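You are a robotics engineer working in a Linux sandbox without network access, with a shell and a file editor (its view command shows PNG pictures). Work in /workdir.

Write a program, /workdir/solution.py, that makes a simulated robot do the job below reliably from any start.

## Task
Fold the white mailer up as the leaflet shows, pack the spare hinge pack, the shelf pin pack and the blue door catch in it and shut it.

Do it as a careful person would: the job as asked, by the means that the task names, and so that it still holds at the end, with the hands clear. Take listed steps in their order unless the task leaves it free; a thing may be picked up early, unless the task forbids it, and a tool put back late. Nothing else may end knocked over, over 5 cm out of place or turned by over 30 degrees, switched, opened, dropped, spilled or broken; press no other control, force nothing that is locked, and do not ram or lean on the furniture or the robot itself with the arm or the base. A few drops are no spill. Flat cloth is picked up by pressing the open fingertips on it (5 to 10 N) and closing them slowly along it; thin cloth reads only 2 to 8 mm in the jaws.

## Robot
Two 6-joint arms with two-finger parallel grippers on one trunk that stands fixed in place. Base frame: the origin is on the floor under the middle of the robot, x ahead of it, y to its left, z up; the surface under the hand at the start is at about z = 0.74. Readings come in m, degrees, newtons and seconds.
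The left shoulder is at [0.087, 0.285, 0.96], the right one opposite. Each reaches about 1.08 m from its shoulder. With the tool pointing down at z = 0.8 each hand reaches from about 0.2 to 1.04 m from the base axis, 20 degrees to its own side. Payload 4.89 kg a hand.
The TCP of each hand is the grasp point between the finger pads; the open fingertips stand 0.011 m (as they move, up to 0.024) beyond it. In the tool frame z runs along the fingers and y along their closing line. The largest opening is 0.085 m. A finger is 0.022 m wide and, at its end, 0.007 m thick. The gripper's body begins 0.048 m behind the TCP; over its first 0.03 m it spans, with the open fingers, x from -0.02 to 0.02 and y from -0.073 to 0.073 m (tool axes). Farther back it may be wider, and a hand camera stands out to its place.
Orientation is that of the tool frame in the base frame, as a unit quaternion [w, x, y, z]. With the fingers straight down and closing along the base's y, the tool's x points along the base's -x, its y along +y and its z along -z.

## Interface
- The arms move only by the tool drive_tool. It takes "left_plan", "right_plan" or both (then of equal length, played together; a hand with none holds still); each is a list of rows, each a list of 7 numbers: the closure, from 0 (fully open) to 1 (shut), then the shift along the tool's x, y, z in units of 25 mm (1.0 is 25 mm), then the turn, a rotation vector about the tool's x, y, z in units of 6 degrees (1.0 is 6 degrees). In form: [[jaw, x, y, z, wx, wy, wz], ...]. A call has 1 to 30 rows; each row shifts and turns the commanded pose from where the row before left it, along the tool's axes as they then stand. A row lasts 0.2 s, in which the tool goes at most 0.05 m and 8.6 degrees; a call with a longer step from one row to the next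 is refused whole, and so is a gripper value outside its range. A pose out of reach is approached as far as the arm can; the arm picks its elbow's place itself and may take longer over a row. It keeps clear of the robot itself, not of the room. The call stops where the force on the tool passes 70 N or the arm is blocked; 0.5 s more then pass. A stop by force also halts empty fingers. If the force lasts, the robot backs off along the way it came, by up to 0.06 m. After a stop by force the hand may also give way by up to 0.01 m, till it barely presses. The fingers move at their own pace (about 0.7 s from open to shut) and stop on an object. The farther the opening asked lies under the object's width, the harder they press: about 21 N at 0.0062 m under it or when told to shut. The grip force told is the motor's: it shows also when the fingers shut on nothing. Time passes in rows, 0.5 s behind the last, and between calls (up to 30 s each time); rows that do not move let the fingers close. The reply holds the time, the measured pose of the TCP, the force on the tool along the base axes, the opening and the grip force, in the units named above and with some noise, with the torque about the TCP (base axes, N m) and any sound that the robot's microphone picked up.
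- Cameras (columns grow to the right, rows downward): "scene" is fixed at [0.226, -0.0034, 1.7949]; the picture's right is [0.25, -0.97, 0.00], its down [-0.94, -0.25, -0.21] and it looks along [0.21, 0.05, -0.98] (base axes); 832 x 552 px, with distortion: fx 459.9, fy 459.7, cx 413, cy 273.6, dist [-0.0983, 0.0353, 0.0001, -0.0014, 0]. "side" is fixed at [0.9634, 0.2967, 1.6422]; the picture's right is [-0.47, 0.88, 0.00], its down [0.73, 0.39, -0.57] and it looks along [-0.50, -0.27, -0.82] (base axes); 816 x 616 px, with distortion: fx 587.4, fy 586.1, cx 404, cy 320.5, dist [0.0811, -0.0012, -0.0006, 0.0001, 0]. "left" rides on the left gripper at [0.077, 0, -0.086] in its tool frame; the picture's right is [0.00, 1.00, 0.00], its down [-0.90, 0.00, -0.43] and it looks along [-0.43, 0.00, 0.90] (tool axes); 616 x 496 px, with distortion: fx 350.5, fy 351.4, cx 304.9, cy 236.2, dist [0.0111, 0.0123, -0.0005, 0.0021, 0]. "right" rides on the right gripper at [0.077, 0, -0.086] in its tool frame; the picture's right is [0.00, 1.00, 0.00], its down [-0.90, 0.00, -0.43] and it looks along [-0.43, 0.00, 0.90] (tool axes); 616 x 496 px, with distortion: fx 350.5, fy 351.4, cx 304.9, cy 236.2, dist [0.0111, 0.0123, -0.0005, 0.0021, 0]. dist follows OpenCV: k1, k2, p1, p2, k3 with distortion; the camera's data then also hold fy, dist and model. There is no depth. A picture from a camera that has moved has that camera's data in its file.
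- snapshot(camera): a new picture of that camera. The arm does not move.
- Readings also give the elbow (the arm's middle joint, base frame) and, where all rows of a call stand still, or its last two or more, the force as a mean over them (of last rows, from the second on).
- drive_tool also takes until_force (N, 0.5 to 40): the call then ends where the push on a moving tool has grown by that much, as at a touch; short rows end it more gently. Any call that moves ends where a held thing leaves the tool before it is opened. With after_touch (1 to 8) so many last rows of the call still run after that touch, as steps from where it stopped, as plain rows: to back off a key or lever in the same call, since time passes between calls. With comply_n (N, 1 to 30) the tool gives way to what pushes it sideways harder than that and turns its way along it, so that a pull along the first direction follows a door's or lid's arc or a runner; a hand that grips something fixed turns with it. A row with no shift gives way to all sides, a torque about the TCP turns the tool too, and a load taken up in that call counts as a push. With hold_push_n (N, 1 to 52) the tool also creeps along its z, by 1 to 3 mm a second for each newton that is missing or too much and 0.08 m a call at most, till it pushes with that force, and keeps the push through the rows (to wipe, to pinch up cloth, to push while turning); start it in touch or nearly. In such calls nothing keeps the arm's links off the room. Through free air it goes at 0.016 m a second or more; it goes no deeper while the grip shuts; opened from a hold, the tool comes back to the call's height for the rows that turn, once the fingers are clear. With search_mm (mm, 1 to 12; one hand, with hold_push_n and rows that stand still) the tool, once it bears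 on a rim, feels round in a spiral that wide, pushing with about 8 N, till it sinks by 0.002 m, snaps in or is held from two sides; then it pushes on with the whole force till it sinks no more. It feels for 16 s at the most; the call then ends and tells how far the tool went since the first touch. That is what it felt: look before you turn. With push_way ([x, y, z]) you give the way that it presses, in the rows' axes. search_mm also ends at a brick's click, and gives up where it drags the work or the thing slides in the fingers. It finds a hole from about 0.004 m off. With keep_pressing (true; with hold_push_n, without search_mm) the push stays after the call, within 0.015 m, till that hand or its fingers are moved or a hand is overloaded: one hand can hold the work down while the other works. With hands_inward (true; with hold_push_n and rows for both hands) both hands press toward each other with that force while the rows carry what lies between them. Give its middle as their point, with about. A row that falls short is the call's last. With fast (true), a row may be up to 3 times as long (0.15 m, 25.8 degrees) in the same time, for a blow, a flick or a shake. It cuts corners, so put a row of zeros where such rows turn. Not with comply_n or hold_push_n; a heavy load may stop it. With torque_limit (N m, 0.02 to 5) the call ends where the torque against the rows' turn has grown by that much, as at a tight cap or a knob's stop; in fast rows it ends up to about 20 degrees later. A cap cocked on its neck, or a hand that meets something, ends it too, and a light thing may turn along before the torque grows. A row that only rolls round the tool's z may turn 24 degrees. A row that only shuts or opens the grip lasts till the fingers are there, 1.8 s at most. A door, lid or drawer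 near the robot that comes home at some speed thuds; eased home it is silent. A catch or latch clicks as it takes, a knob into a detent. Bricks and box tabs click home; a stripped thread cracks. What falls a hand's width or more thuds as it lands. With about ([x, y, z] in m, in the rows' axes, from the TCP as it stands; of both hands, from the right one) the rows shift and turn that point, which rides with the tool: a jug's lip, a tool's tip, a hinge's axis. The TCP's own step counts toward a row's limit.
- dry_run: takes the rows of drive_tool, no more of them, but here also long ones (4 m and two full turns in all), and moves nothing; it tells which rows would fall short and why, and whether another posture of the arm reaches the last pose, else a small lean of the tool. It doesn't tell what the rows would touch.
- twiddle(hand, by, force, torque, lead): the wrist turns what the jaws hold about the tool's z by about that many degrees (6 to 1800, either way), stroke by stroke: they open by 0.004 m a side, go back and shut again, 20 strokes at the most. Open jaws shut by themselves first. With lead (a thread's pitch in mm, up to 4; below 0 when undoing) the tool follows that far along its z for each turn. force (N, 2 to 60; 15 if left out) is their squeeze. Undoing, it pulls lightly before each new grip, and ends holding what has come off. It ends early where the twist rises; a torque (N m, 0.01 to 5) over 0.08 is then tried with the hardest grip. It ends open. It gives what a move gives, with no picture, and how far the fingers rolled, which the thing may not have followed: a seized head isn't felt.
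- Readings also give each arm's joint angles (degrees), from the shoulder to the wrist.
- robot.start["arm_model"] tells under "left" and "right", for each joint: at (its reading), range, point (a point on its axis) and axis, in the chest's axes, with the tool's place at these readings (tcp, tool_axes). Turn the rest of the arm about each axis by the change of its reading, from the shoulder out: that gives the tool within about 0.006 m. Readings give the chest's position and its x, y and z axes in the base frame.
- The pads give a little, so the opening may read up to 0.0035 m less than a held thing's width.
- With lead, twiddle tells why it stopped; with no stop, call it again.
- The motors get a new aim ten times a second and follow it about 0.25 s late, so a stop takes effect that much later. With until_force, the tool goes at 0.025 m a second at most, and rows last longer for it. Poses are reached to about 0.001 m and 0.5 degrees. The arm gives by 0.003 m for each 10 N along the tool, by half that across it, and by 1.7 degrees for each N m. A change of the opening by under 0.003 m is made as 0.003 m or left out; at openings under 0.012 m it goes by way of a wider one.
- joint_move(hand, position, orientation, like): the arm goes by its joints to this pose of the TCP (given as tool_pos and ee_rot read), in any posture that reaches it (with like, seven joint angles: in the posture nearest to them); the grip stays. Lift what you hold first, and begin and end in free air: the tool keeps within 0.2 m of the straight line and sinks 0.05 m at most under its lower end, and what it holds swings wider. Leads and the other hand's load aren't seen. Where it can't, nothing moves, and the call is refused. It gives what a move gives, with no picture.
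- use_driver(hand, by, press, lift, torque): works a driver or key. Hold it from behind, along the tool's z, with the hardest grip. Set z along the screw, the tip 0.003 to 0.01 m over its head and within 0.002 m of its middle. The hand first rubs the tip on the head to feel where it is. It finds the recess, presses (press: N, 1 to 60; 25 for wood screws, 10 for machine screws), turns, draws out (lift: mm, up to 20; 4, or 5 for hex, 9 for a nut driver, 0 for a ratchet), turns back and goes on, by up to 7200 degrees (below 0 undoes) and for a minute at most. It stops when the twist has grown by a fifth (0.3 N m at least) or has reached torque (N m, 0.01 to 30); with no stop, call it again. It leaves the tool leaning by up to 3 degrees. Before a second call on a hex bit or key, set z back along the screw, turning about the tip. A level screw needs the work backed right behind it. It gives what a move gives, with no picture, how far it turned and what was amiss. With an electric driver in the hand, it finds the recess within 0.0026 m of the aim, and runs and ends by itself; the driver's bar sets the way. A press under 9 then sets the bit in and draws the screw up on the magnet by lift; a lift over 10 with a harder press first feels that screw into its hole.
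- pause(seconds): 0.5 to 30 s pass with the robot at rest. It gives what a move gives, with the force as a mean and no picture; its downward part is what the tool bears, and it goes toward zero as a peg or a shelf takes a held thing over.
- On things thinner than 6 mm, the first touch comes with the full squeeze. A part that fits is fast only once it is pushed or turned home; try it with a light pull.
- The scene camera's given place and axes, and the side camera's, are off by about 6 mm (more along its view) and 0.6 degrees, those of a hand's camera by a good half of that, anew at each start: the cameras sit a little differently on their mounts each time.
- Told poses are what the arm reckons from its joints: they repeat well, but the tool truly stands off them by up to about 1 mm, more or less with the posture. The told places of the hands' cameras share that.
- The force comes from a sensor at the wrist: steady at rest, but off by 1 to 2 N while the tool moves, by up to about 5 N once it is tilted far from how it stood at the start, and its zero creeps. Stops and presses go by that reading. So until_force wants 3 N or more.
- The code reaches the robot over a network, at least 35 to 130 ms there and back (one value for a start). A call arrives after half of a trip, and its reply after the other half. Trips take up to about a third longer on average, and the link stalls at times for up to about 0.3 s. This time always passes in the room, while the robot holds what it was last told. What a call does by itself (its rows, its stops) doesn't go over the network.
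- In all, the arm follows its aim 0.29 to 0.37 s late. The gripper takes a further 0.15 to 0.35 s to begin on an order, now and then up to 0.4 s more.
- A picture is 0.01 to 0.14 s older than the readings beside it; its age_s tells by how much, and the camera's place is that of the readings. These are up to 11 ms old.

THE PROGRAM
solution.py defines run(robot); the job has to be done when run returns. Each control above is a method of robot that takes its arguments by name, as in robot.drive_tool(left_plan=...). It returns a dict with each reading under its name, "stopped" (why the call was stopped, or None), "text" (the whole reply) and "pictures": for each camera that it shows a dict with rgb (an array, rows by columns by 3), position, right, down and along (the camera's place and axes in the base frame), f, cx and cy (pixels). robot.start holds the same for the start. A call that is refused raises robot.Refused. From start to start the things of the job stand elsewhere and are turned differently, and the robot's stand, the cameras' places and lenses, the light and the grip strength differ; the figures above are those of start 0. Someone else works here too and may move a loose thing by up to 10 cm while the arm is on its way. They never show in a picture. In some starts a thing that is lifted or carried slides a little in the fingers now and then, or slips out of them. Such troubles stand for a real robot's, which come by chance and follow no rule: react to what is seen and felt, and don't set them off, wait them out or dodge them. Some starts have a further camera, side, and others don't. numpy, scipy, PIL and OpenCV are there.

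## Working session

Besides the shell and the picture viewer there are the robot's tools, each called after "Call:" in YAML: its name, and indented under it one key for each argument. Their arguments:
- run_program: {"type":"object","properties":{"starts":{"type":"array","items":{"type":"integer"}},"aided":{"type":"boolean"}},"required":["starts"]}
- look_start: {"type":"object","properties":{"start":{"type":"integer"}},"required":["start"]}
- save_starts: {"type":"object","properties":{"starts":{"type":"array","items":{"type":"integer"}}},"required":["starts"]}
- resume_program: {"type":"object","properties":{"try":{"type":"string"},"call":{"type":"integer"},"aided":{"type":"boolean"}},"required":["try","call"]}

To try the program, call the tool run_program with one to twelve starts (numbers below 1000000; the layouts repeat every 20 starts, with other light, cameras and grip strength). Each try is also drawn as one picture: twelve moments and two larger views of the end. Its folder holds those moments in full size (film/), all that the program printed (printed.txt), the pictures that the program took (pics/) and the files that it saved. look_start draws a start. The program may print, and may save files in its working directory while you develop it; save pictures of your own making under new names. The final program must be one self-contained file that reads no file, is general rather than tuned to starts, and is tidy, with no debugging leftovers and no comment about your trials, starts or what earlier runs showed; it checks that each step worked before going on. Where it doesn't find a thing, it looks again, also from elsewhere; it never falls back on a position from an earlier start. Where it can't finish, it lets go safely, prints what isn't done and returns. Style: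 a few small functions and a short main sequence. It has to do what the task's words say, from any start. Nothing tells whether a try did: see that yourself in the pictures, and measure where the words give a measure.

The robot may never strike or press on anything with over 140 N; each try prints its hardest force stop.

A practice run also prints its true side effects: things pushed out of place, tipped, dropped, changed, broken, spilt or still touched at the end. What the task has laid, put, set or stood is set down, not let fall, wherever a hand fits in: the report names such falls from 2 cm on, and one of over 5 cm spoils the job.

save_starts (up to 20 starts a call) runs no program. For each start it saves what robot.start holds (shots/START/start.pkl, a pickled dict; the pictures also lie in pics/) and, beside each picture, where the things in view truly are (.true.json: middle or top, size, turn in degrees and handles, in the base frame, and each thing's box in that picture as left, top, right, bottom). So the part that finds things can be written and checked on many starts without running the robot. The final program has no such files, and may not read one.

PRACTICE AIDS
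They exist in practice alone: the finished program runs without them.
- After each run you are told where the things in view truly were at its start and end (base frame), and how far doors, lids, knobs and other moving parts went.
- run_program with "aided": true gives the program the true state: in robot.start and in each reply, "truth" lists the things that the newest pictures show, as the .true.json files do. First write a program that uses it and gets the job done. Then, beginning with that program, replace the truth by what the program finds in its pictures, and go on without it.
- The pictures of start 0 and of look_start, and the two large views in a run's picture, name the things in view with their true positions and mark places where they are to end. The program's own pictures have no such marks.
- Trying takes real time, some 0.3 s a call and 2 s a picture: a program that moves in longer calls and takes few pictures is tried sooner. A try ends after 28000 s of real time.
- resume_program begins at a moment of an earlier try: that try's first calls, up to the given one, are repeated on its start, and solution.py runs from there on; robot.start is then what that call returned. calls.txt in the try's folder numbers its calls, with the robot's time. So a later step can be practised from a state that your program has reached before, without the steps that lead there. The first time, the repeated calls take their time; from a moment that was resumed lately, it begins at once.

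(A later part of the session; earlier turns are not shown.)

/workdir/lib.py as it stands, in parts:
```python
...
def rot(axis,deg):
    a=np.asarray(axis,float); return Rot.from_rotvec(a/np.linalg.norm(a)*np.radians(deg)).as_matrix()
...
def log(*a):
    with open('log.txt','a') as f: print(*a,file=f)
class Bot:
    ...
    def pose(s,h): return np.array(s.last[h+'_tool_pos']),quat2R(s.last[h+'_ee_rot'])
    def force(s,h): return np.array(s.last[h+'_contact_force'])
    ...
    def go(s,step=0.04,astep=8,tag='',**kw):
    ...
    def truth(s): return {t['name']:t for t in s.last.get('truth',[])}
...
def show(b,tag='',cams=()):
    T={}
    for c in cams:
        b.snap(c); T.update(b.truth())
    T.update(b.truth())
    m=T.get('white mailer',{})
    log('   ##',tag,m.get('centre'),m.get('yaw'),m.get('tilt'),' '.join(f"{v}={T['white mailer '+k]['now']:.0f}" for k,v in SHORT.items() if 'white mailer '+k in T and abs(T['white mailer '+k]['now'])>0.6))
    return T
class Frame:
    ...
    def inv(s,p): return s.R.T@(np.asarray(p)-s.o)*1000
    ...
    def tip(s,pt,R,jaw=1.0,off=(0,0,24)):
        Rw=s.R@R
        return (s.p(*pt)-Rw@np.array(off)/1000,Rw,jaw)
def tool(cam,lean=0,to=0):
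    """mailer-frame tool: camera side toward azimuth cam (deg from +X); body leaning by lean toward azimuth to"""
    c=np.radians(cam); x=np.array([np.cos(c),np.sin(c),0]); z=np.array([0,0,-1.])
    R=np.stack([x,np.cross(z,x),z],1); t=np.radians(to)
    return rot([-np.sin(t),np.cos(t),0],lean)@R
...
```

View /workdir/pics/a.png

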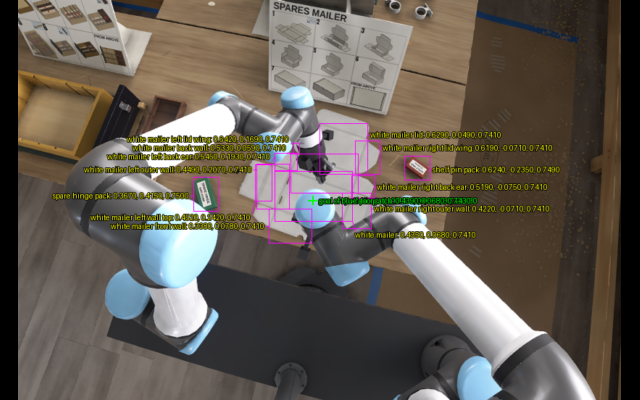

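```bash
cd /workdir
cat > solution.py <<'E'
import sys,os,time
sys.path.insert(0,'/workdir')
from lib import *
def run(robot):
    b=Bot(robot); t0=time.time()
    M=b.M=Frame(0.435,0.068,-95.6)
    RL=tool(180,30,150); RR=tool(-90)
    b.go(left=[M.tip((30,45,60),RL),M.tip((30,45,12),RL)],right=[M.tip((30,-150,60),RR),M.tip((30,-146,0.7),RR)],step=0.048)
    show(b,'',('scene',))
    b.go(left=M.tip((30,45,1),RL),step=0.006)
    def wall(a,pre,r=63):
        a=np.radians(a); return M.tip((30,-66.4-r*np.cos(a)-11+pre,0.7+r*np.sin(a)),RR)
    b.go(right=wall(0,4),step=0.004); show(b)
    b.go(right=[wall(a,4) for a in (3,6,10)]); show(b)
    b.go(right=[wall(a,4) for a in (15,20,25,30)]); show(b)
    b.go(right=[wall(a,4) for a in (35,40,45,50,55)]); show(b)
    if b.truth()['white mailer front wall']['now']<30: return
    def push(a,z=45):
        a=np.radians(a); return M.tip((30,-66.4-z/np.tan(a)-11-1.5,z),RR)
    b.go(right=M.tip((30,-66.4-11-15,45),RR),step=0.008); show(b)
    b.go(right=push(90),step=0.008); show(b)
    b.go(right=[M.tip((30,-140,45),RR),M.tip((30,-150,20),RR)],step=0.03); show(b)
    b.go(right=push(120,35),step=0.015); show(b)
    b.go(right=M.tip((30,-130,35),RR),step=0.03); show(b)
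    b.go(right=push(140,30),step=0.015); show(b)
    b.go(right=M.tip((30,-120,30),RR),step=0.03); show(b)
    b.last=robot.pause(seconds=2); show(b)
    log(time.time()-t0)
E
```

```text
(no output)
```

Call:
run_program:
  starts: [0]
  aided: true

```text
start 0: the program ran to its end; ended at 11 s after 7 calls; force stops 0; side effects: spares box is still touched; picture: runs/009_start0/film.png
truly, at the start (base frame, m): white mailer middle [0.435, 0.068, 0.741], turned -96.0 degrees; spare hinge pack middle [0.367, 0.415, 0.75], turned -146.0 degrees; white mailer inside top [0.439, 0.068, 0.743], turned -96.0 degrees; shelf pin pack middle [0.624, -0.235, 0.749], turned 66.0 degrees; blue door catch middle [0.368, -0.217, 0.748], turned 28.0 degrees; white mailer right lid wing middle [0.619, -0.071, 0.741], turned to 0.0 degrees (shut 90.0, open 0.0); white mailer right back ear middle [0.519, -0.075, 0.741], turned to 0.0 degrees (shut 90.0, open 0.0); white mailer left lid wing middle [0.642, 0.169, 0.741], turned to 0.0 degrees (shut 90.0, open 0.0); white mailer left back ear middle [0.545, 0.193, 0.741], turned to 0.0 degrees (shut 90.0, open 0.0); white mailer left inner wall middle [0.456, 0.276, 0.741], turned to 0.0 degrees (shut 90.0, open 0.0); top tray middle [0.55, 0.64, 0.755], turned -90.0 degrees; white mailer right inner wall middle [0.415, -0.14, 0.741], turned to 0.0 degrees (shut 90.0, open 0.0); white mailer right wall top middle [0.418, -0.106, 0.741], turned to 0.0 degrees (shut 90.0, open 0.0); white mailer left wall top middle [0.452, 0.242, 0.741], turned to 0.0 degrees (shut 90.0, open 0.0); mailer leaflet middle [0.88, 0.112, 0.873], turned -89.0 degrees; white mailer right outer wall middle [0.422, -0.071, 0.741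], turned to 0.0 degrees (shut 90.0, open 0.0)
truly, at the end (base frame, m): white mailer middle [0.437, 0.068, 0.741], turned -95.0 degrees; spare hinge pack middle [0.367, 0.415, 0.75], turned -146.0 degrees; white mailer inside top [0.441, 0.068, 0.743], turned -95.0 degrees; shelf pin pack middle [0.624, -0.235, 0.749], turned 66.0 degrees; blue door catch middle [0.368, -0.217, 0.748], turned 28.0 degrees; white mailer back wall middle [0.535, 0.059, 0.741], turned to 0.0 degrees (shut 90.0, open 0.0); white mailer front wall middle [0.34, 0.078, 0.742], turned to 0.6 degrees (shut 90.0, open 0.0); white mailer right back ear middle [0.521, -0.075, 0.742], turned to 0.0 degrees (shut 90.0, open 0.0); white mailer right front ear middle [0.328, -0.057, 0.742], turned to 0.0 degrees (shut 90.0, open 0.0); white mailer right outer wall middle [0.424, -0.071, 0.742], turned to 0.0 degrees (shut 90.0, open 0.0); white mailer lid middle [0.631, 0.05, 0.741], turned to 0.0 degrees (shut 90.0, open 0.0); white mailer left back ear middle [0.546, 0.193, 0.742], turned to 0.0 degrees (shut 90.0, open 0.0); white mailer right wall top middle [0.421, -0.106, 0.742], turned to -0.0 degrees (shut 90.0, open 0.0); white mailer left outer wall middle [0.45, 0.208, 0.742], turned to 0.0 degrees (shut 90.0, open 0.0); white mailer right lid wing middle [0.621, -0.07, 0.742], turned to 0.0 degrees (shut 90.0, open 0.0); white mailer left front ear middle [0.354, 0.212, 0.742], turned to 0.0 degrees (shut 90.0, open 0.0)
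truly, parts that move: white mailer right lid wing turns from 90 (shut) to 0 (open) degrees: 0 at the start, 0 to 0 on the way, 0 at the end; white mailer right back ear turns from 90 (shut) to 0 (open) degrees: 0 at the start, 0 to 0 on the way, 0 at the end; white mailer left lid wing turns from 90 (shut) to 0 (open) degrees: 0 at the start, 0 to 0 on the way, 0 at the end; white mailer left back ear turns from 90 (shut) to 0 (open) degrees: 0 at the start, 0 to 0 on the way, 0 at the end; white mailer left inner wall turns from 90 (shut) to 0 (open) degrees: 0 at the start, 0 to 0 on the way, 0 at the end; white mailer right inner wall turns from 90 (shut) to 0 (open) degrees: 0 at the start, 0 to 0 on the way, 0 at the end; white mailer right wall top turns from 90 (shut) to 0 (open) degrees: 0 at the start, 0 to 0 on the way, -0 at the end; white mailer left wall top turns from 90 (shut) to 0 (open) degrees: 0 at the start, 0 to 0 on the way, 0 at the end
```

```bash
/workdir/lg
```

```text
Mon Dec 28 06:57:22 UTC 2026
/workdir/runs/009_start0
[1]  l t=3.8 e=1.0 a=0.4 F=-0.6 2.1 -1.1 w=0 
[1]  r t=3.8 e=0.8 a=0.3 F=-0.2 0.2 0.3 w=0 
   ##  [0.435, 0.068, 0.741] -96.0 0 
[3]  l t=4.9 e=6.4 a=0.6 F=-0.1 -4.7 18.0 w=0 
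[4]  r t=6.2 e=2.3 a=0.4 F=0.5 -4.4 0.3 w=0 
   ##  [0.437, 0.068, 0.741] -95.0 0 
[5]  r t=7.5 e=0.7 a=0.3 F=0.1 0.3 -0.5 w=0 
   ##  [0.437, 0.068, 0.741] -95.0 0 
[6]  r t=9.1 e=0.5 a=0.3 F=0.1 0.1 -0.7 w=0 
   ##  [0.437, 0.068, 0.741] -95.0 0 
[7]  r t=10.8 e=0.4 a=0.3 F=-0.3 -0.1 -0.2 w=0 
   ##  [0.437, 0.068, 0.741] -95.0 0 
```

```bash
cd /workdir; sed -i "s/\['now'\]:.0f}/['now']:.1f}/; s/\['now'\])>0.6/['now'])>0.3/" lib.py; cat > solution.py <<'E'
import sys,os,time
sys.path.insert(0,'/workdir')
from lib import *
def run(robot):
    b=Bot(robot); t0=time.time()
    M=b.M=Frame(0.435,0.068,-95.6)
    RL=tool(180,30,150); RR=tool(-90)
    b.cmd['right']=M.tip((30,-146,0.7),RR)[:2]
    def wall(a,pre,r=63):
        a=np.radians(a); return M.tip((30,-66.4-r*np.cos(a)-11+pre,0.0+r*np.sin(a)),RR)
    def st():
        p,R=b.pose('right'); log('     tip',M.inv(p+R@[0,0,0.024]).round(1),'hold',(M.R.T@b.force('left')).round(1),M.inv(b.pose('left')[0]).round(1)); show(b)
    b.go(right=wall(0,4),step=0.005); st()
    b.go(right=wall(0,8),step=0.004); st()
    for a in (1,2,3,5,8,12,20,30):
        b.go(right=wall(a,8),step=0.004); st()
        if a>=3 and abs(b.force('right')[0])<1.5: break
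    log(time.time()-t0)
E
```

```text
(no output)
```

Call:
resume_program:
  try: "009_start0"
  call: 3
  aided: true

```text
start 0: the program ran to its end; ended at 15 s after 10 calls; force stops 0; side effects: spares box is still touched; picture: runs/010_start0/film.png
truly, at the start (base frame, m): white mailer middle [0.435, 0.068, 0.741], turned -96.0 degrees; spare hinge pack middle [0.367, 0.415, 0.75], turned -146.0 degrees; white mailer inside top [0.439, 0.068, 0.743], turned -96.0 degrees; shelf pin pack middle [0.624, -0.235, 0.749], turned 66.0 degrees; blue door catch middle [0.368, -0.217, 0.748], turned 28.0 degrees; white mailer right lid wing middle [0.619, -0.071, 0.741], turned to 0.0 degrees (shut 90.0, open 0.0); white mailer right back ear middle [0.519, -0.075, 0.741], turned to 0.0 degrees (shut 90.0, open 0.0); white mailer left lid wing middle [0.642, 0.169, 0.741], turned to 0.0 degrees (shut 90.0, open 0.0); white mailer left back ear middle [0.545, 0.193, 0.741], turned to 0.0 degrees (shut 90.0, open 0.0); white mailer left inner wall middle [0.456, 0.276, 0.741], turned to 0.0 degrees (shut 90.0, open 0.0); top tray middle [0.55, 0.64, 0.755], turned -90.0 degrees; white mailer right inner wall middle [0.415, -0.14, 0.741], turned to 0.0 degrees (shut 90.0, open 0.0); white mailer right wall top middle [0.418, -0.106, 0.741], turned to 0.0 degrees (shut 90.0, open 0.0); white mailer left wall top middle [0.452, 0.242, 0.741], turned to 0.0 degrees (shut 90.0, open 0.0); mailer leaflet middle [0.88, 0.112, 0.873], turned -89.0 degrees; white mailer right outer wall middle [0.422, -0.071, 0.741], turned to 0.0 degrees (shut 90.0, open 0.0)
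truly, at the end (base frame, m): white mailer middle [0.441, 0.068, 0.741], turned -95.0 degrees; spare hinge pack middle [0.367, 0.415, 0.75], turned -146.0 degrees; white mailer inside top [0.445, 0.067, 0.743], turned -95.0 degrees; shelf pin pack middle [0.624, -0.235, 0.749], turned 66.0 degrees; blue door catch middle [0.368, -0.217, 0.748], turned 28.0 degrees; white mailer back wall middle [0.539, 0.059, 0.741], turned to -0.0 degrees (shut 90.0, open 0.0); white mailer front wall middle [0.344, 0.076, 0.743], turned to 2.9 degrees (shut 90.0, open 0.0); white mailer right front ear middle [0.333, -0.058, 0.743], turned to -0.1 degrees (shut 90.0, open 0.0); white mailer right back ear middle [0.525, -0.075, 0.742], turned to 0.0 degrees (shut 90.0, open 0.0); white mailer right outer wall middle [0.429, -0.072, 0.742], turned to 0.5 degrees (shut 90.0, open 0.0); white mailer lid middle [0.635, 0.05, 0.742], turned to 0.0 degrees (shut 90.0, open 0.0); white mailer left back ear middle [0.549, 0.193, 0.742], turned to 0.0 degrees (shut 90.0, open 0.0); white mailer right wall top middle [0.425, -0.107, 0.742], turned to -0.0 degrees (shut 90.0, open 0.0); white mailer left outer wall middle [0.453, 0.207, 0.742], turned to 0.3 degrees (shut 90.0, open 0.0); white mailer left front ear middle [0.356, 0.21, 0.743], turned to -0.1 degrees (shut 90.0, open 0.0); white mailer right lid wing middle [0.626, -0.07, 0.742], turned to 0.0 degrees (shut 90.0, open 0.0)
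truly, parts that move: white mailer right lid wing turns from 90 (shut) to 0 (open) degrees: 0 at the start, 0 to 0 on the way, 0 at the end; white mailer right back ear turns from 90 (shut) to 0 (open) degrees: 0 at the start, 0 to 0 on the way, 0 at the end; white mailer left lid wing turns from 90 (shut) to 0 (open) degrees: 0 at the start, 0 to 0 on the way, 0 at the end; white mailer left back ear turns from 90 (shut) to 0 (open) degrees: 0 at the start, 0 to 0 on the way, 0 at the end; white mailer left inner wall turns from 90 (shut) to 0 (open) degrees: 0 at the start, 0 to 0 on the way, 0 at the end; white mailer right inner wall turns from 90 (shut) to 0 (open) degrees: 0 at the start, 0 to 0 on the way, 0 at the end; white mailer right wall top turns from 90 (shut) to 0 (open) degrees: 0 at the start, 0 to 0 on the way, -0 at the end; white mailer left wall top turns from 90 (shut) to 0 (open) degrees: 0 at the start, 0 to 0 on the way, 0 at the end
```

```bash
/workdir/lg
```

```text
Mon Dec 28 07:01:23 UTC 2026
/workdir/runs/010_start0
[1]  r t=6.0 e=2.3 a=0.4 F=0.7 -5.7 2.2 w=0 
     tip [  30.  -138.7    0.6] hold [-1.4 -1.7 16.8] [19.3 51.3 28.1]
   ##  [0.437, 0.068, 0.741] -95.0 0 
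[2]  r t=6.9 e=3.1 a=0.6 F=1.2 -9.0 0.4 w=0 
     tip [ 3.010e+01 -1.357e+02 -1.000e-01] hold [-2.8  2.7 16.9] [18.7 53.1 28.3]
   ##  [0.44, 0.068, 0.741] -95.0 0 
[3]  r t=7.8 e=3.1 a=0.6 F=0.6 -8.8 -0.5 w=0 
     tip [  30.1 -135.6    0.3] hold [-3.   2.6 16.9] [18.7 53.1 28.3]
   ##  [0.44, 0.068, 0.741] -95.0 0 F=0.4
[4]  r t=8.7 e=3.0 a=0.6 F=-0.2 -8.3 -0.9 w=0 
     tip [  30.2 -135.5    1.7] hold [-3.   2.8 16.8] [18.7 53.2 28.3]
   ##  [0.44, 0.068, 0.741] -95.0 0 F=1.6
[5]  r t=9.6 e=3.2 a=0.7 F=0.4 -8.6 -0.8 w=0 
     tip [  30.1 -135.5    2. ] hold [-2.9  2.8 16.6] [18.7 53.2 28.3]
   ##  [0.44, 0.068, 0.741] -95.0 0 F=1.9
[6]  r t=10.5 e=3.3 a=0.7 F=-0.4 -7.8 -1.6 w=0 
     tip [  30.  -135.3    3.9] hold [-3.1  2.9 17. ] [18.7 53.2 28.3]
   ##  [0.44, 0.068, 0.742] -95.0 0 F=3.8
[7]  r t=11.4 e=3.2 a=0.6 F=-0.3 -7.2 -2.4 w=0 
     tip [  30.  -134.9    7.5] hold [-2.7  3.1 17.3] [18.8 53.2 28.3]
   ##  [0.44, 0.068, 0.742] -95.0 0 F=7.2
[8]  r t=12.4 e=3.5 a=0.6 F=0.3 -7.1 -2.6 w=0 
     tip [  30.2 -134.5   11.9] hold [-2.5  3.3 17.4] [18.8 53.3 28.4]
   ##  [0.44, 0.068, 0.742] -95.0 1 F=9.2 B=0.5
[9]  r t=13.7 e=4.3 a=0.8 F=0.3 -10.0 -2.2 w=0 
     tip [  30.2 -132.8   19.8] hold [-2.5  4.4 18.1] [18.9 53.7 29. ]
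   ##  [0.44, 0.068, 0.744] -95.0 2 F=12.4 B=1.9
[10]  r t=15.0 e=1.3 a=0.3 F=0.3 0.5 0.1 w=0 
     tip [  29.8 -125.2   31.4] hold [-1.   5.8 16.1] [18.6 54.2 28.3]
   ##  [0.441, 0.068, 0.741] -95.0 0 F=2.9 Row=0.5
78.81373047828674
```

```bash
cd /workdir
cat > solution.py <<'E'
import sys,os,time
sys.path.insert(0,'/workdir')
from lib import *
def run(robot):
    b=Bot(robot); t0=time.time()
    M=b.M=Frame(0.435,0.068,-95.6)
    RL=tool(180,35,135); RR=tool(-90)
    b.go(left=[M.tip((30,0,60),RL),M.tip((30,0,12),RL)],right=[M.tip((30,-150,60),RR),M.tip((30,-144,0.3),RR)],step=0.048)
    show(b,'',('scene',))
    b.go(left=M.tip((30,0,1),RL),step=0.006)
    def st():
        p,R=b.pose('right'); log('     tip',M.inv(p+R@[0,0,0.024]).round(1)); show(b)
    def arc(a0,angs,f):
        p=M.inv(b.cmd['right'][0]+b.cmd['right'][1]@[0,0,0.024])
        c=lambda a:np.array([0,-63*np.cos(np.radians(a)),63*np.sin(np.radians(a))])
        b.go(right=[M.tip(p+c(a)-c(a0),RR) for a in angs],hold_push_n=f,push_way=[-1,0,0]); st()
    b.go(right=M.tip((30,-130,0.3),RR),step=0.003,until_force=5); st()
    arc(0,(0,0,3,6,9,12,15),8)
    arc(15,(18,21,24,27,30),6)
    b.go(right=[M.tip((30,-150,30),RR),M.tip((30,-150,1),RR)],step=0.03); show(b)
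    if b.truth()['white mailer front wall']['now']<8: return
    def wall(a,pre,dz,r=63):
        a=np.radians(a); return M.tip((30,-66.4-r*np.cos(a)-11+pre,dz+r*np.sin(a)),RR)
    a0=b.truth()['white mailer front wall']['now']
    b.go(right=[wall(a,7,1-63*np.sin(np.radians(a0))) for a in (a0,a0,a0+5,a0+10,a0+15,a0+20,45,50,55,60)]); st()
    def push(a,z=45):
        a=np.radians(a); return M.tip((30,-66.4-z/np.tan(a)-11-1.5,z),RR)
    b.go(right=push(90,40),step=0.008); st()
    b.go(right=[M.tip((30,-130,40),RR)],step=0.03); show(b)
    b.go(right=push(115,35),step=0.015); st()
    b.go(right=M.tip((30,-120,35),RR),step=0.03); show(b)
    b.go(right=push(135,30),step=0.015); st()
    b.go(right=M.tip((30,-110,30),RR),step=0.03); show(b)
    b.last=robot.pause(seconds=2); show(b)
    log(time.time()-t0)
E
```

```text
(no output)
```

Call:
run_program:
  starts: [0]
  aided: true

```text
start 0: the program ran to its end; ended at 11 s after 7 calls; force stops 0; side effects: spares box is still touched; picture: runs/011_start0/film.png
truly, at the start (base frame, m): white mailer middle [0.435, 0.068, 0.741], turned -96.0 degrees; spare hinge pack middle [0.367, 0.415, 0.75], turned -146.0 degrees; white mailer inside top [0.439, 0.068, 0.743], turned -96.0 degrees; shelf pin pack middle [0.624, -0.235, 0.749], turned 66.0 degrees; blue door catch middle [0.368, -0.217, 0.748], turned 28.0 degrees; white mailer right lid wing middle [0.619, -0.071, 0.741], turned to 0.0 degrees (shut 90.0, open 0.0); white mailer right back ear middle [0.519, -0.075, 0.741], turned to 0.0 degrees (shut 90.0, open 0.0); white mailer left lid wing middle [0.642, 0.169, 0.741], turned to 0.0 degrees (shut 90.0, open 0.0); white mailer left back ear middle [0.545, 0.193, 0.741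], turned to 0.0 degrees (shut 90.0, open 0.0); white mailer left inner wall middle [0.456, 0.276, 0.741], turned to 0.0 degrees (shut 90.0, open 0.0); top tray middle [0.55, 0.64, 0.755], turned -90.0 degrees; white mailer right inner wall middle [0.415, -0.14, 0.741], turned to 0.0 degrees (shut 90.0, open 0.0); white mailer right wall top middle [0.418, -0.106, 0.741], turned to 0.0 degrees (shut 90.0, open 0.0); white mailer left wall top middle [0.452, 0.242, 0.741], turned to 0.0 degrees (shut 90.0, open 0.0); mailer leaflet middle [0.88, 0.112, 0.873], turned -89.0 degrees; white mailer right outer wall middle [0.422, -0.071, 0.741], turned to 0.0 degrees (shut 90.0, open 0.0)
truly, at the end (base frame, m): white mailer middle [0.439, 0.068, 0.741], turned -95.0 degrees; spare hinge pack middle [0.367, 0.415, 0.75], turned -146.0 degrees; white mailer inside top [0.443, 0.067, 0.743], turned -95.0 degrees; shelf pin pack middle [0.624, -0.235, 0.749], turned 66.0 degrees; blue door catch middle [0.368, -0.217, 0.748], turned 28.0 degrees; white mailer front wall middle [0.342, 0.077, 0.742], turned to 0.3 degrees (shut 90.0, open 0.0); white mailer back wall middle [0.537, 0.059, 0.741], turned to -0.0 degrees (shut 90.0, open 0.0); white mailer right front ear middle [0.33, -0.057, 0.742], turned to 0.0 degrees (shut 90.0, open 0.0); white mailer right outer wall middle [0.426, -0.072, 0.742], turned to 0.0 degrees (shut 90.0, open 0.0); white mailer right back ear middle [0.523, -0.076, 0.742], turned to 0.0 degrees (shut 90.0, open 0.0); white mailer right wall top middle [0.423, -0.106, 0.742], turned to -0.0 degrees (shut 90.0, open 0.0); white mailer left outer wall middle [0.452, 0.207, 0.742], turned to 0.0 degrees (shut 90.0, open 0.0); white mailer left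 front ear middle [0.355, 0.211, 0.742], turned to 0.0 degrees (shut 90.0, open 0.0); white mailer left back ear middle [0.548, 0.193, 0.742], turned to 0.0 degrees (shut 90.0, open 0.0); white mailer right inner wall middle [0.419, -0.14, 0.742], turned to -0.0 degrees (shut 90.0, open 0.0); white mailer lid middle [0.633, 0.05, 0.742], turned to 0.0 degrees (shut 90.0, open 0.0)
truly, parts that move: white mailer right lid wing turns from 90 (shut) to 0 (open) degrees: 0 at the start, 0 to 0 on the way, 0 at the end; white mailer right back ear turns from 90 (shut) to 0 (open) degrees: 0 at the start, 0 to 0 on the way, 0 at the end; white mailer left lid wing turns from 90 (shut) to 0 (open) degrees: 0 at the start, 0 to 0 on the way, 0 at the end; white mailer left back ear turns from 90 (shut) to 0 (open) degrees: 0 at the start, 0 to 0 on the way, 0 at the end; white mailer left inner wall turns from 90 (shut) to 0 (open) degrees: 0 at the start, 0 to 0 on the way, 0 at the end; white mailer right inner wall turns from 90 (shut) to 0 (open) degrees: 0 at the start, 0 to 0 on the way, -0 at the end; white mailer right wall top turns from 90 (shut) to 0 (open) degrees: 0 at the start, 0 to 0 on the way, -0 at the end; white mailer left wall top turns from 90 (shut) to 0 (open) degrees: 0 at the start, 0 to 0 on the way, 0 at the end
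```

```bash
/workdir/lg
```

```text
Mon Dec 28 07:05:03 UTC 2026
/workdir/runs/011_start0
[1]  l t=3.8 e=1.1 a=0.3 F=-0.3 2.0 -1.3 w=0 
[1]  r t=3.8 e=0.6 a=0.3 F=-0.3 0.5 0.2 w=0 
   ##  [0.435, 0.068, 0.741] -96.0 0 
[3]  l t=4.9 e=6.3 a=0.3 F=-0.8 -2.6 20.3 w=0 
[4]  r t=6.3 e=9.5 a=0.4 F=0.0 -0.4 0.0 w=0 STOP stopped in row 4 (right hand): the force on the tool changed by as muc
     tip [  30.  -139.6    0.6]
   ##  [0.437, 0.068, 0.741] -95.0 0 
[5]  r t=8.4 e=9.6 a=0.3 F=0.0 -0.2 -0.3 w=0 
     tip [  29.8 -128.    16.2]
   ##  [0.439, 0.068, 0.741] -95.0 0 
[6]  r t=10.1 e=8.2 a=0.5 F=0.1 -0.8 -0.4 w=0 
     tip [  29.3 -113.4   31.3]
   ##  [0.439, 0.068, 0.741] -95.0 0 
[7]  r t=11.4 e=1.2 a=0.4 F=0.4 -0.1 -0.3 w=0 
   ##  [0.439, 0.068, 0.741] -95.0 0 
```

```bash
cd /workdir; cat > solution.py <<'E'
import sys,os,time
sys.path.insert(0,'/workdir')
from lib import *
def run(robot):
    b=Bot(robot); t0=time.time()
    M=b.M=Frame(0.435,0.068,-95.6)
    b.cmd['right']=M.tip((249.5,0,0.5),tool(0))[:2]
    def P(x,z,lean): return M.tip((x,0,z),tool(0,lean,0),1.0,(-11,0,24))
    b.go(right=[P(235,0.5,0),P(235,0.5,0),P(234.5,10,0),P(233,20,10),P(232,25,20),P(230.5,30,30),P(230,32,35)],step=0.005,astep=4); show(b)
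    b.go(right=[P(200,35,35)],step=0.008); show(b)
    b.go(right=[P(160,35,35),P(140,45,40)],step=0.012); show(b)
    b.go(right=[P(109,52,50)],step=0.012); show(b)
    b.go(right=[P(170,30,40)],step=0.03); show(b)
    b.go(right=[P(109,52,50),P(85,50,50)],step=0.02); show(b)
    b.go(right=[P(160,45,45)],step=0.03); show(b)
    b.go(right=[P(85,50,50),P(70,40,50)],step=0.02); show(b,'',('scene',))
    b.go(right=[P(85,50,50),P(160,45,45)],step=0.03); show(b)
    b.last=robot.pause(seconds=2); show(b)
    log(time.time()-t0)
E
```

```text
(no output)
```

Call:
resume_program:
  try: "003_start0"
  call: 18
  aided: true

```text
start 0: the program ran to its end; ended at 38 s after 11 calls; force stops 0; side effects: spares box is still touched; picture: runs/012_start0/film.png
truly, at the start (base frame, m): white mailer middle [0.435, 0.068, 0.741], turned -96.0 degrees; spare hinge pack middle [0.367, 0.415, 0.75], turned -146.0 degrees; white mailer inside top [0.439, 0.068, 0.743], turned -96.0 degrees; shelf pin pack middle [0.624, -0.235, 0.749], turned 66.0 degrees; blue door catch middle [0.368, -0.217, 0.748], turned 28.0 degrees; white mailer right lid wing middle [0.619, -0.071, 0.741], turned to 0.0 degrees (shut 90.0, open 0.0); white mailer right back ear middle [0.519, -0.075, 0.741], turned to 0.0 degrees (shut 90.0, open 0.0); white mailer left lid wing middle [0.642, 0.169, 0.741], turned to 0.0 degrees (shut 90.0, open 0.0); white mailer left back ear middle [0.545, 0.193, 0.741], turned to 0.0 degrees (shut 90.0, open 0.0); white mailer left inner wall middle [0.456, 0.276, 0.741], turned to 0.0 degrees (shut 90.0, open 0.0); top tray middle [0.55, 0.64, 0.755], turned -90.0 degrees; white mailer right inner wall middle [0.415, -0.14,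 0.741], turned to 0.0 degrees (shut 90.0, open 0.0); white mailer right wall top middle [0.418, -0.106, 0.741], turned to 0.0 degrees (shut 90.0, open 0.0); white mailer left wall top middle [0.452, 0.242, 0.741], turned to 0.0 degrees (shut 90.0, open 0.0); mailer leaflet middle [0.88, 0.112, 0.873], turned -89.0 degrees; white mailer right outer wall middle [0.422, -0.071, 0.741], turned to 0.0 degrees (shut 90.0, open 0.0)
truly, at the end (base frame, m): white mailer middle [0.44, 0.106, 0.741], turned -96.0 degrees; spare hinge pack middle [0.367, 0.415, 0.75], turned -146.0 degrees; white mailer inside top [0.444, 0.105, 0.743], turned -96.0 degrees; shelf pin pack middle [0.624, -0.235, 0.749], turned 66.0 degrees; blue door catch middle [0.368, -0.217, 0.748], turned 28.0 degrees; white mailer right inner wall middle [0.42, -0.102, 0.744], turned to 5.5 degrees (shut 90.0, open 0.0); white mailer right wall top middle [0.423, -0.068, 0.742], turned to -0.7 degrees (shut 90.0, open 0.0); white mailer front wall middle [0.343, 0.115, 0.742], turned to 0.1 degrees (shut 90.0, open 0.0); white mailer right outer wall middle [0.427, -0.034, 0.742], turned to 0.1 degrees (shut 90.0, open 0.0); white mailer back wall middle [0.538, 0.096, 0.741], turned to -0.0 degrees (shut 90.0, open 0.0); white mailer right front ear middle [0.331, -0.019, 0.742], turned to 0.0 degrees (shut 90.0, open 0.0); white mailer right back ear middle [0.523, -0.038, 0.742], turned to 0.0 degrees (shut 90.0, open 0.0); white mailer left outer wall middle [0.454, 0.245, 0.742], turned to 0.0 degrees (shut 90.0, open 0.0); white mailer left front ear middle [0.357, 0.249, 0.742], turned to 0.0 degrees (shut 90.0, open 0.0); white mailer left back ear middle [0.55, 0.23, 0.742], turned to 0.0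 degrees (shut 90.0, open 0.0); white mailer left wall top middle [0.458, 0.28, 0.742], turned to -0.0 degrees (shut 90.0, open 0.0)
truly, parts that move: white mailer right lid wing turns from 90 (shut) to 0 (open) degrees: 0 at the start, 0 to 0 on the way, 0 at the end; white mailer right back ear turns from 90 (shut) to 0 (open) degrees: 0 at the start, 0 to 0 on the way, 0 at the end; white mailer left lid wing turns from 90 (shut) to 0 (open) degrees: 0 at the start, 0 to 0 on the way, 0 at the end; white mailer left back ear turns from 90 (shut) to 0 (open) degrees: 0 at the start, 0 to 0 on the way, 0 at the end; white mailer left inner wall turns from 90 (shut) to 0 (open) degrees: 0 at the start, 0 to 0 on the way, 0 at the end; white mailer right inner wall turns from 90 (shut) to 0 (open) degrees: 0 at the start, 0 to 22.6 on the way, 5.5 at the end; white mailer right wall top turns from 90 (shut) to 0 (open) degrees: 0 at the start, -0.7 to 11.8 on the way, -0.7 at the end; white mailer left wall top turns from 90 (shut) to 0 (open) degrees: 0 at the start, 0 to 0 on the way, -0 at the end
```

```bash
/workdir/lg
```

```text
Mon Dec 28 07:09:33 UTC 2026
/workdir/runs/012_start0
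[1]  r t=23.3 e=1.4 a=0.4 F=5.7 -1.4 -0.1 w=0 
   ##  [0.436, 0.07, 0.741] -96.0 0 Row=5.8 Rwt=8.5 Riw=8.2
[2]  r t=24.8 e=3.8 a=0.5 F=11.8 0.4 4.8 w=0 
   ##  [0.439, 0.092, 0.741] -96.0 0 Rwt=11.8 Riw=22.6
[3]  r t=26.7 e=0.4 a=0.5 F=2.0 -0.3 -0.2 w=0 
   ##  [0.44, 0.106, 0.741] -96.0 0 Rwt=-0.7 Riw=5.5
[4]  r t=28.0 e=0.5 a=0.4 F=1.9 0.1 -0.6 w=0 
   ##  [0.44, 0.106, 0.741] -96.0 0 Rwt=-0.7 Riw=5.5
[5]  r t=29.3 e=0.5 a=0.2 F=1.0 0.1 -0.2 w=0 
   ##  [0.44, 0.106, 0.741] -96.0 0 Rwt=-0.7 Riw=5.5
[6]  r t=31.2 e=0.6 a=0.1 F=1.5 -0.2 -0.1 w=0 
   ##  [0.44, 0.106, 0.741] -96.0 0 Rwt=-0.7 Riw=5.5
[7]  r t=32.5 e=0.9 a=0.3 F=1.5 0.0 0.1 w=0 
   ##  [0.44, 0.106, 0.741] -96.0 0 Rwt=-0.7 Riw=5.5
[8]  r t=34.2 e=0.5 a=0.2 F=1.8 -0.4 0.1 w=0 
   ##  [0.44, 0.106, 0.741] -96.0 0 Rwt=-0.7 Riw=5.5
[10]  r t=35.8 e=0.8 a=0.3 F=0.9 0.1 -0.1 w=0 
   ##  [0.44, 0.106, 0.741] -96.0 0 Rwt=-0.7 Riw=5.5
   ##  [0.44, 0.106, 0.741] -96.0 0 Rwt=-0.7 Riw=5.5
123.66424775123596
```

```bash
cd /workdir
cat >> lib.py <<'E'
def true_frame(T):
    m=T['white mailer']; c=np.array(m['centre']); yaw=m['yaw']
    ref={'left inner wall':(-178,0),'right inner wall':(178,0),'left wall top':(-171.3,0),'right wall top':(171.3,0),'left outer wall':(-108.3,0),'right outer wall':(108.3,0),'back wall':(0,66.5),'front wall':(0,-66.5),'lid':(0,129.4),'tuck flap':(0,259.1),'left lid wing':(-97,192.8),'right lid wing':(97,192.8),'left back ear':(-105,98.7),'right back ear':(105,98.7)}
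    A=[(0,0)];B=[c[:2]]
    for k,v in ref.items():
        t=T.get('white mailer '+k)
        if t and t['pivot'][2]<0.7435 and abs(np.hypot(*v)/1000-np.linalg.norm(np.array(t['pivot'][:2])-c[:2]))<0.0015: A.append(v);B.append(t['pivot'][:2])
    A=np.array(A)/1000;B=np.array(B)
    if len(A)>3:
        a=A-A.mean(0);bb=B-B.mean(0); yaw=np.degrees(np.arctan2((a[:,0]*bb[:,1]-a[:,1]*bb[:,0]).sum(),(a*bb).sum()))
        c=B.mean(0)-rot([0,0,1],yaw)[:2,:2]@A.mean(0)
    return Frame(c[0],c[1],yaw)
def tipat(b,h,off=(0,0,24),cmd=False):
    p,R=b.cmd[h] if cmd else b.pose(h); return b.M.inv(p+R@np.array(off)/1000)
cs=lambda a:np.array([np.cos(np.radians(a)),np.sin(np.radians(a))])
E
cat > solution.py <<'E'
import sys,os,time
sys.path.insert(0,'/workdir')
from lib import *
E=(-11,0,24)
def single(b,M,hinge,out,hold,RL,pre,hz):
    out=np.array(out,float); az=np.degrees(np.arctan2(out[1],out[0])); RR=tool(az); hinge=np.array(hinge,float)
    P=lambda r,z:M.tip((*(hinge+out*r),z),RR,1.0,E)
    b.go(left=[M.tip((*hold,60),RL),M.tip((*hold,12),RL)],right=[P(75,60),P(68,0.2)],step=0.048)
    show(b,'',('scene',))
    b.go(left=M.tip((*hold,hz),RL),step=0.008)
    b.go(right=P(55,0.2),step=0.003,until_force=4)
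    r0=(tipat(b,'right',E)[:2]-hinge)@out; log('r0',r0)
    A=lambda a,d:P(r0-63+(63-d)*cs(a)[0],0.2+(63-d)*cs(a)[1])
    b.go(right=[A(0,pre),A(0,pre),A(0,pre),A(4,pre),A(8,pre),A(12,pre)],step=0.006); show(b)
    b.go(right=[A(a,pre) for a in (17,22,27)]); show(b)
    b.go(right=[A(a,pre*0.8) for a in (33,39,45)]); show(b)
    b.go(right=[A(a,pre*0.7) for a in (52,60)]); show(b)
    b.go(right=[P(75,50),P(75,15)],step=0.025); show(b)
    if max(t.get('now',0) for t in b.truth().values())<20: return
    for a,z in ((90,35),(115,35),(135,32)):
        q=r0-63+z/np.tan(np.radians(a))+1.5
        b.go(right=[P(40,25),P(q,z)],step=0.015); show(b)
        b.go(right=P(q+45,z),step=0.025); show(b)
    b.last=b.r.pause(seconds=2); show(b)
def chain(b,M):
    RL=tool(-90,30,180); RR=tool(0)
    P=lambda x,z,l=0:M.tip((x,0,z),tool(0,l,0),1.0,E)
    b.go(left=[M.tip((20,0,60),RL),M.tip((20,0,12),RL)],right=[P(250,60),P(245,0.2)],step=0.048)
    show(b,'',('scene',))
    b.go(left=M.tip((20,0,-1),RL),step=0.008)
    b.go(right=P(232,0.2),step=0.003,until_force=4)
    r0=tipat(b,'right',E)[0]; log('r0',r0)
    def A(a,d):
        v=63*cs(a)+6.7*cs(2*a)+(62-d)*cs(3*a); return P(r0-131.7+v[0],0.2+v[1])
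    b.go(right=[A(0,5),A(0,5),A(2,5),A(4,5),A(6,5),A(8,5)]); show(b)
    b.go(right=[A(a,5) for a in (10,12,14,16)]); show(b)
    b.go(right=[A(a,5) for a in (18,20,22,24)]); show(b)
    b.go(right=[P(230,85),P(250,10,30)],step=0.03); show(b)
    b.go(right=[P(170,12,35),P(150,25,35)],step=0.02); show(b)
    b.go(right=[P(130,45,40),P(109,52,50)],step=0.012); show(b)
    b.go(right=[P(160,35,40)],step=0.03); show(b)
    b.go(right=[P(109,52,50),P(85,50,50)],step=0.02); show(b)
    b.go(right=[P(160,45,45)],step=0.03); show(b,'',('scene',))
def run(robot):
    b=Bot(robot); t0=time.time(); log(time.ctime())
    M=b.M=true_frame(b.truth()); k=round(M.yaw)
    if k==-96: single(b,M,(30,-66.4),(0,-1),(30,0),tool(180,35,135),13,-3)
    elif k==-77: single(b,M,(105,-92),(1,0),(60,-92),tool(-90,35,180),6,1)
    else: chain(b,M)
    log(time.time()-t0)
E
```

```text
(no output)
```

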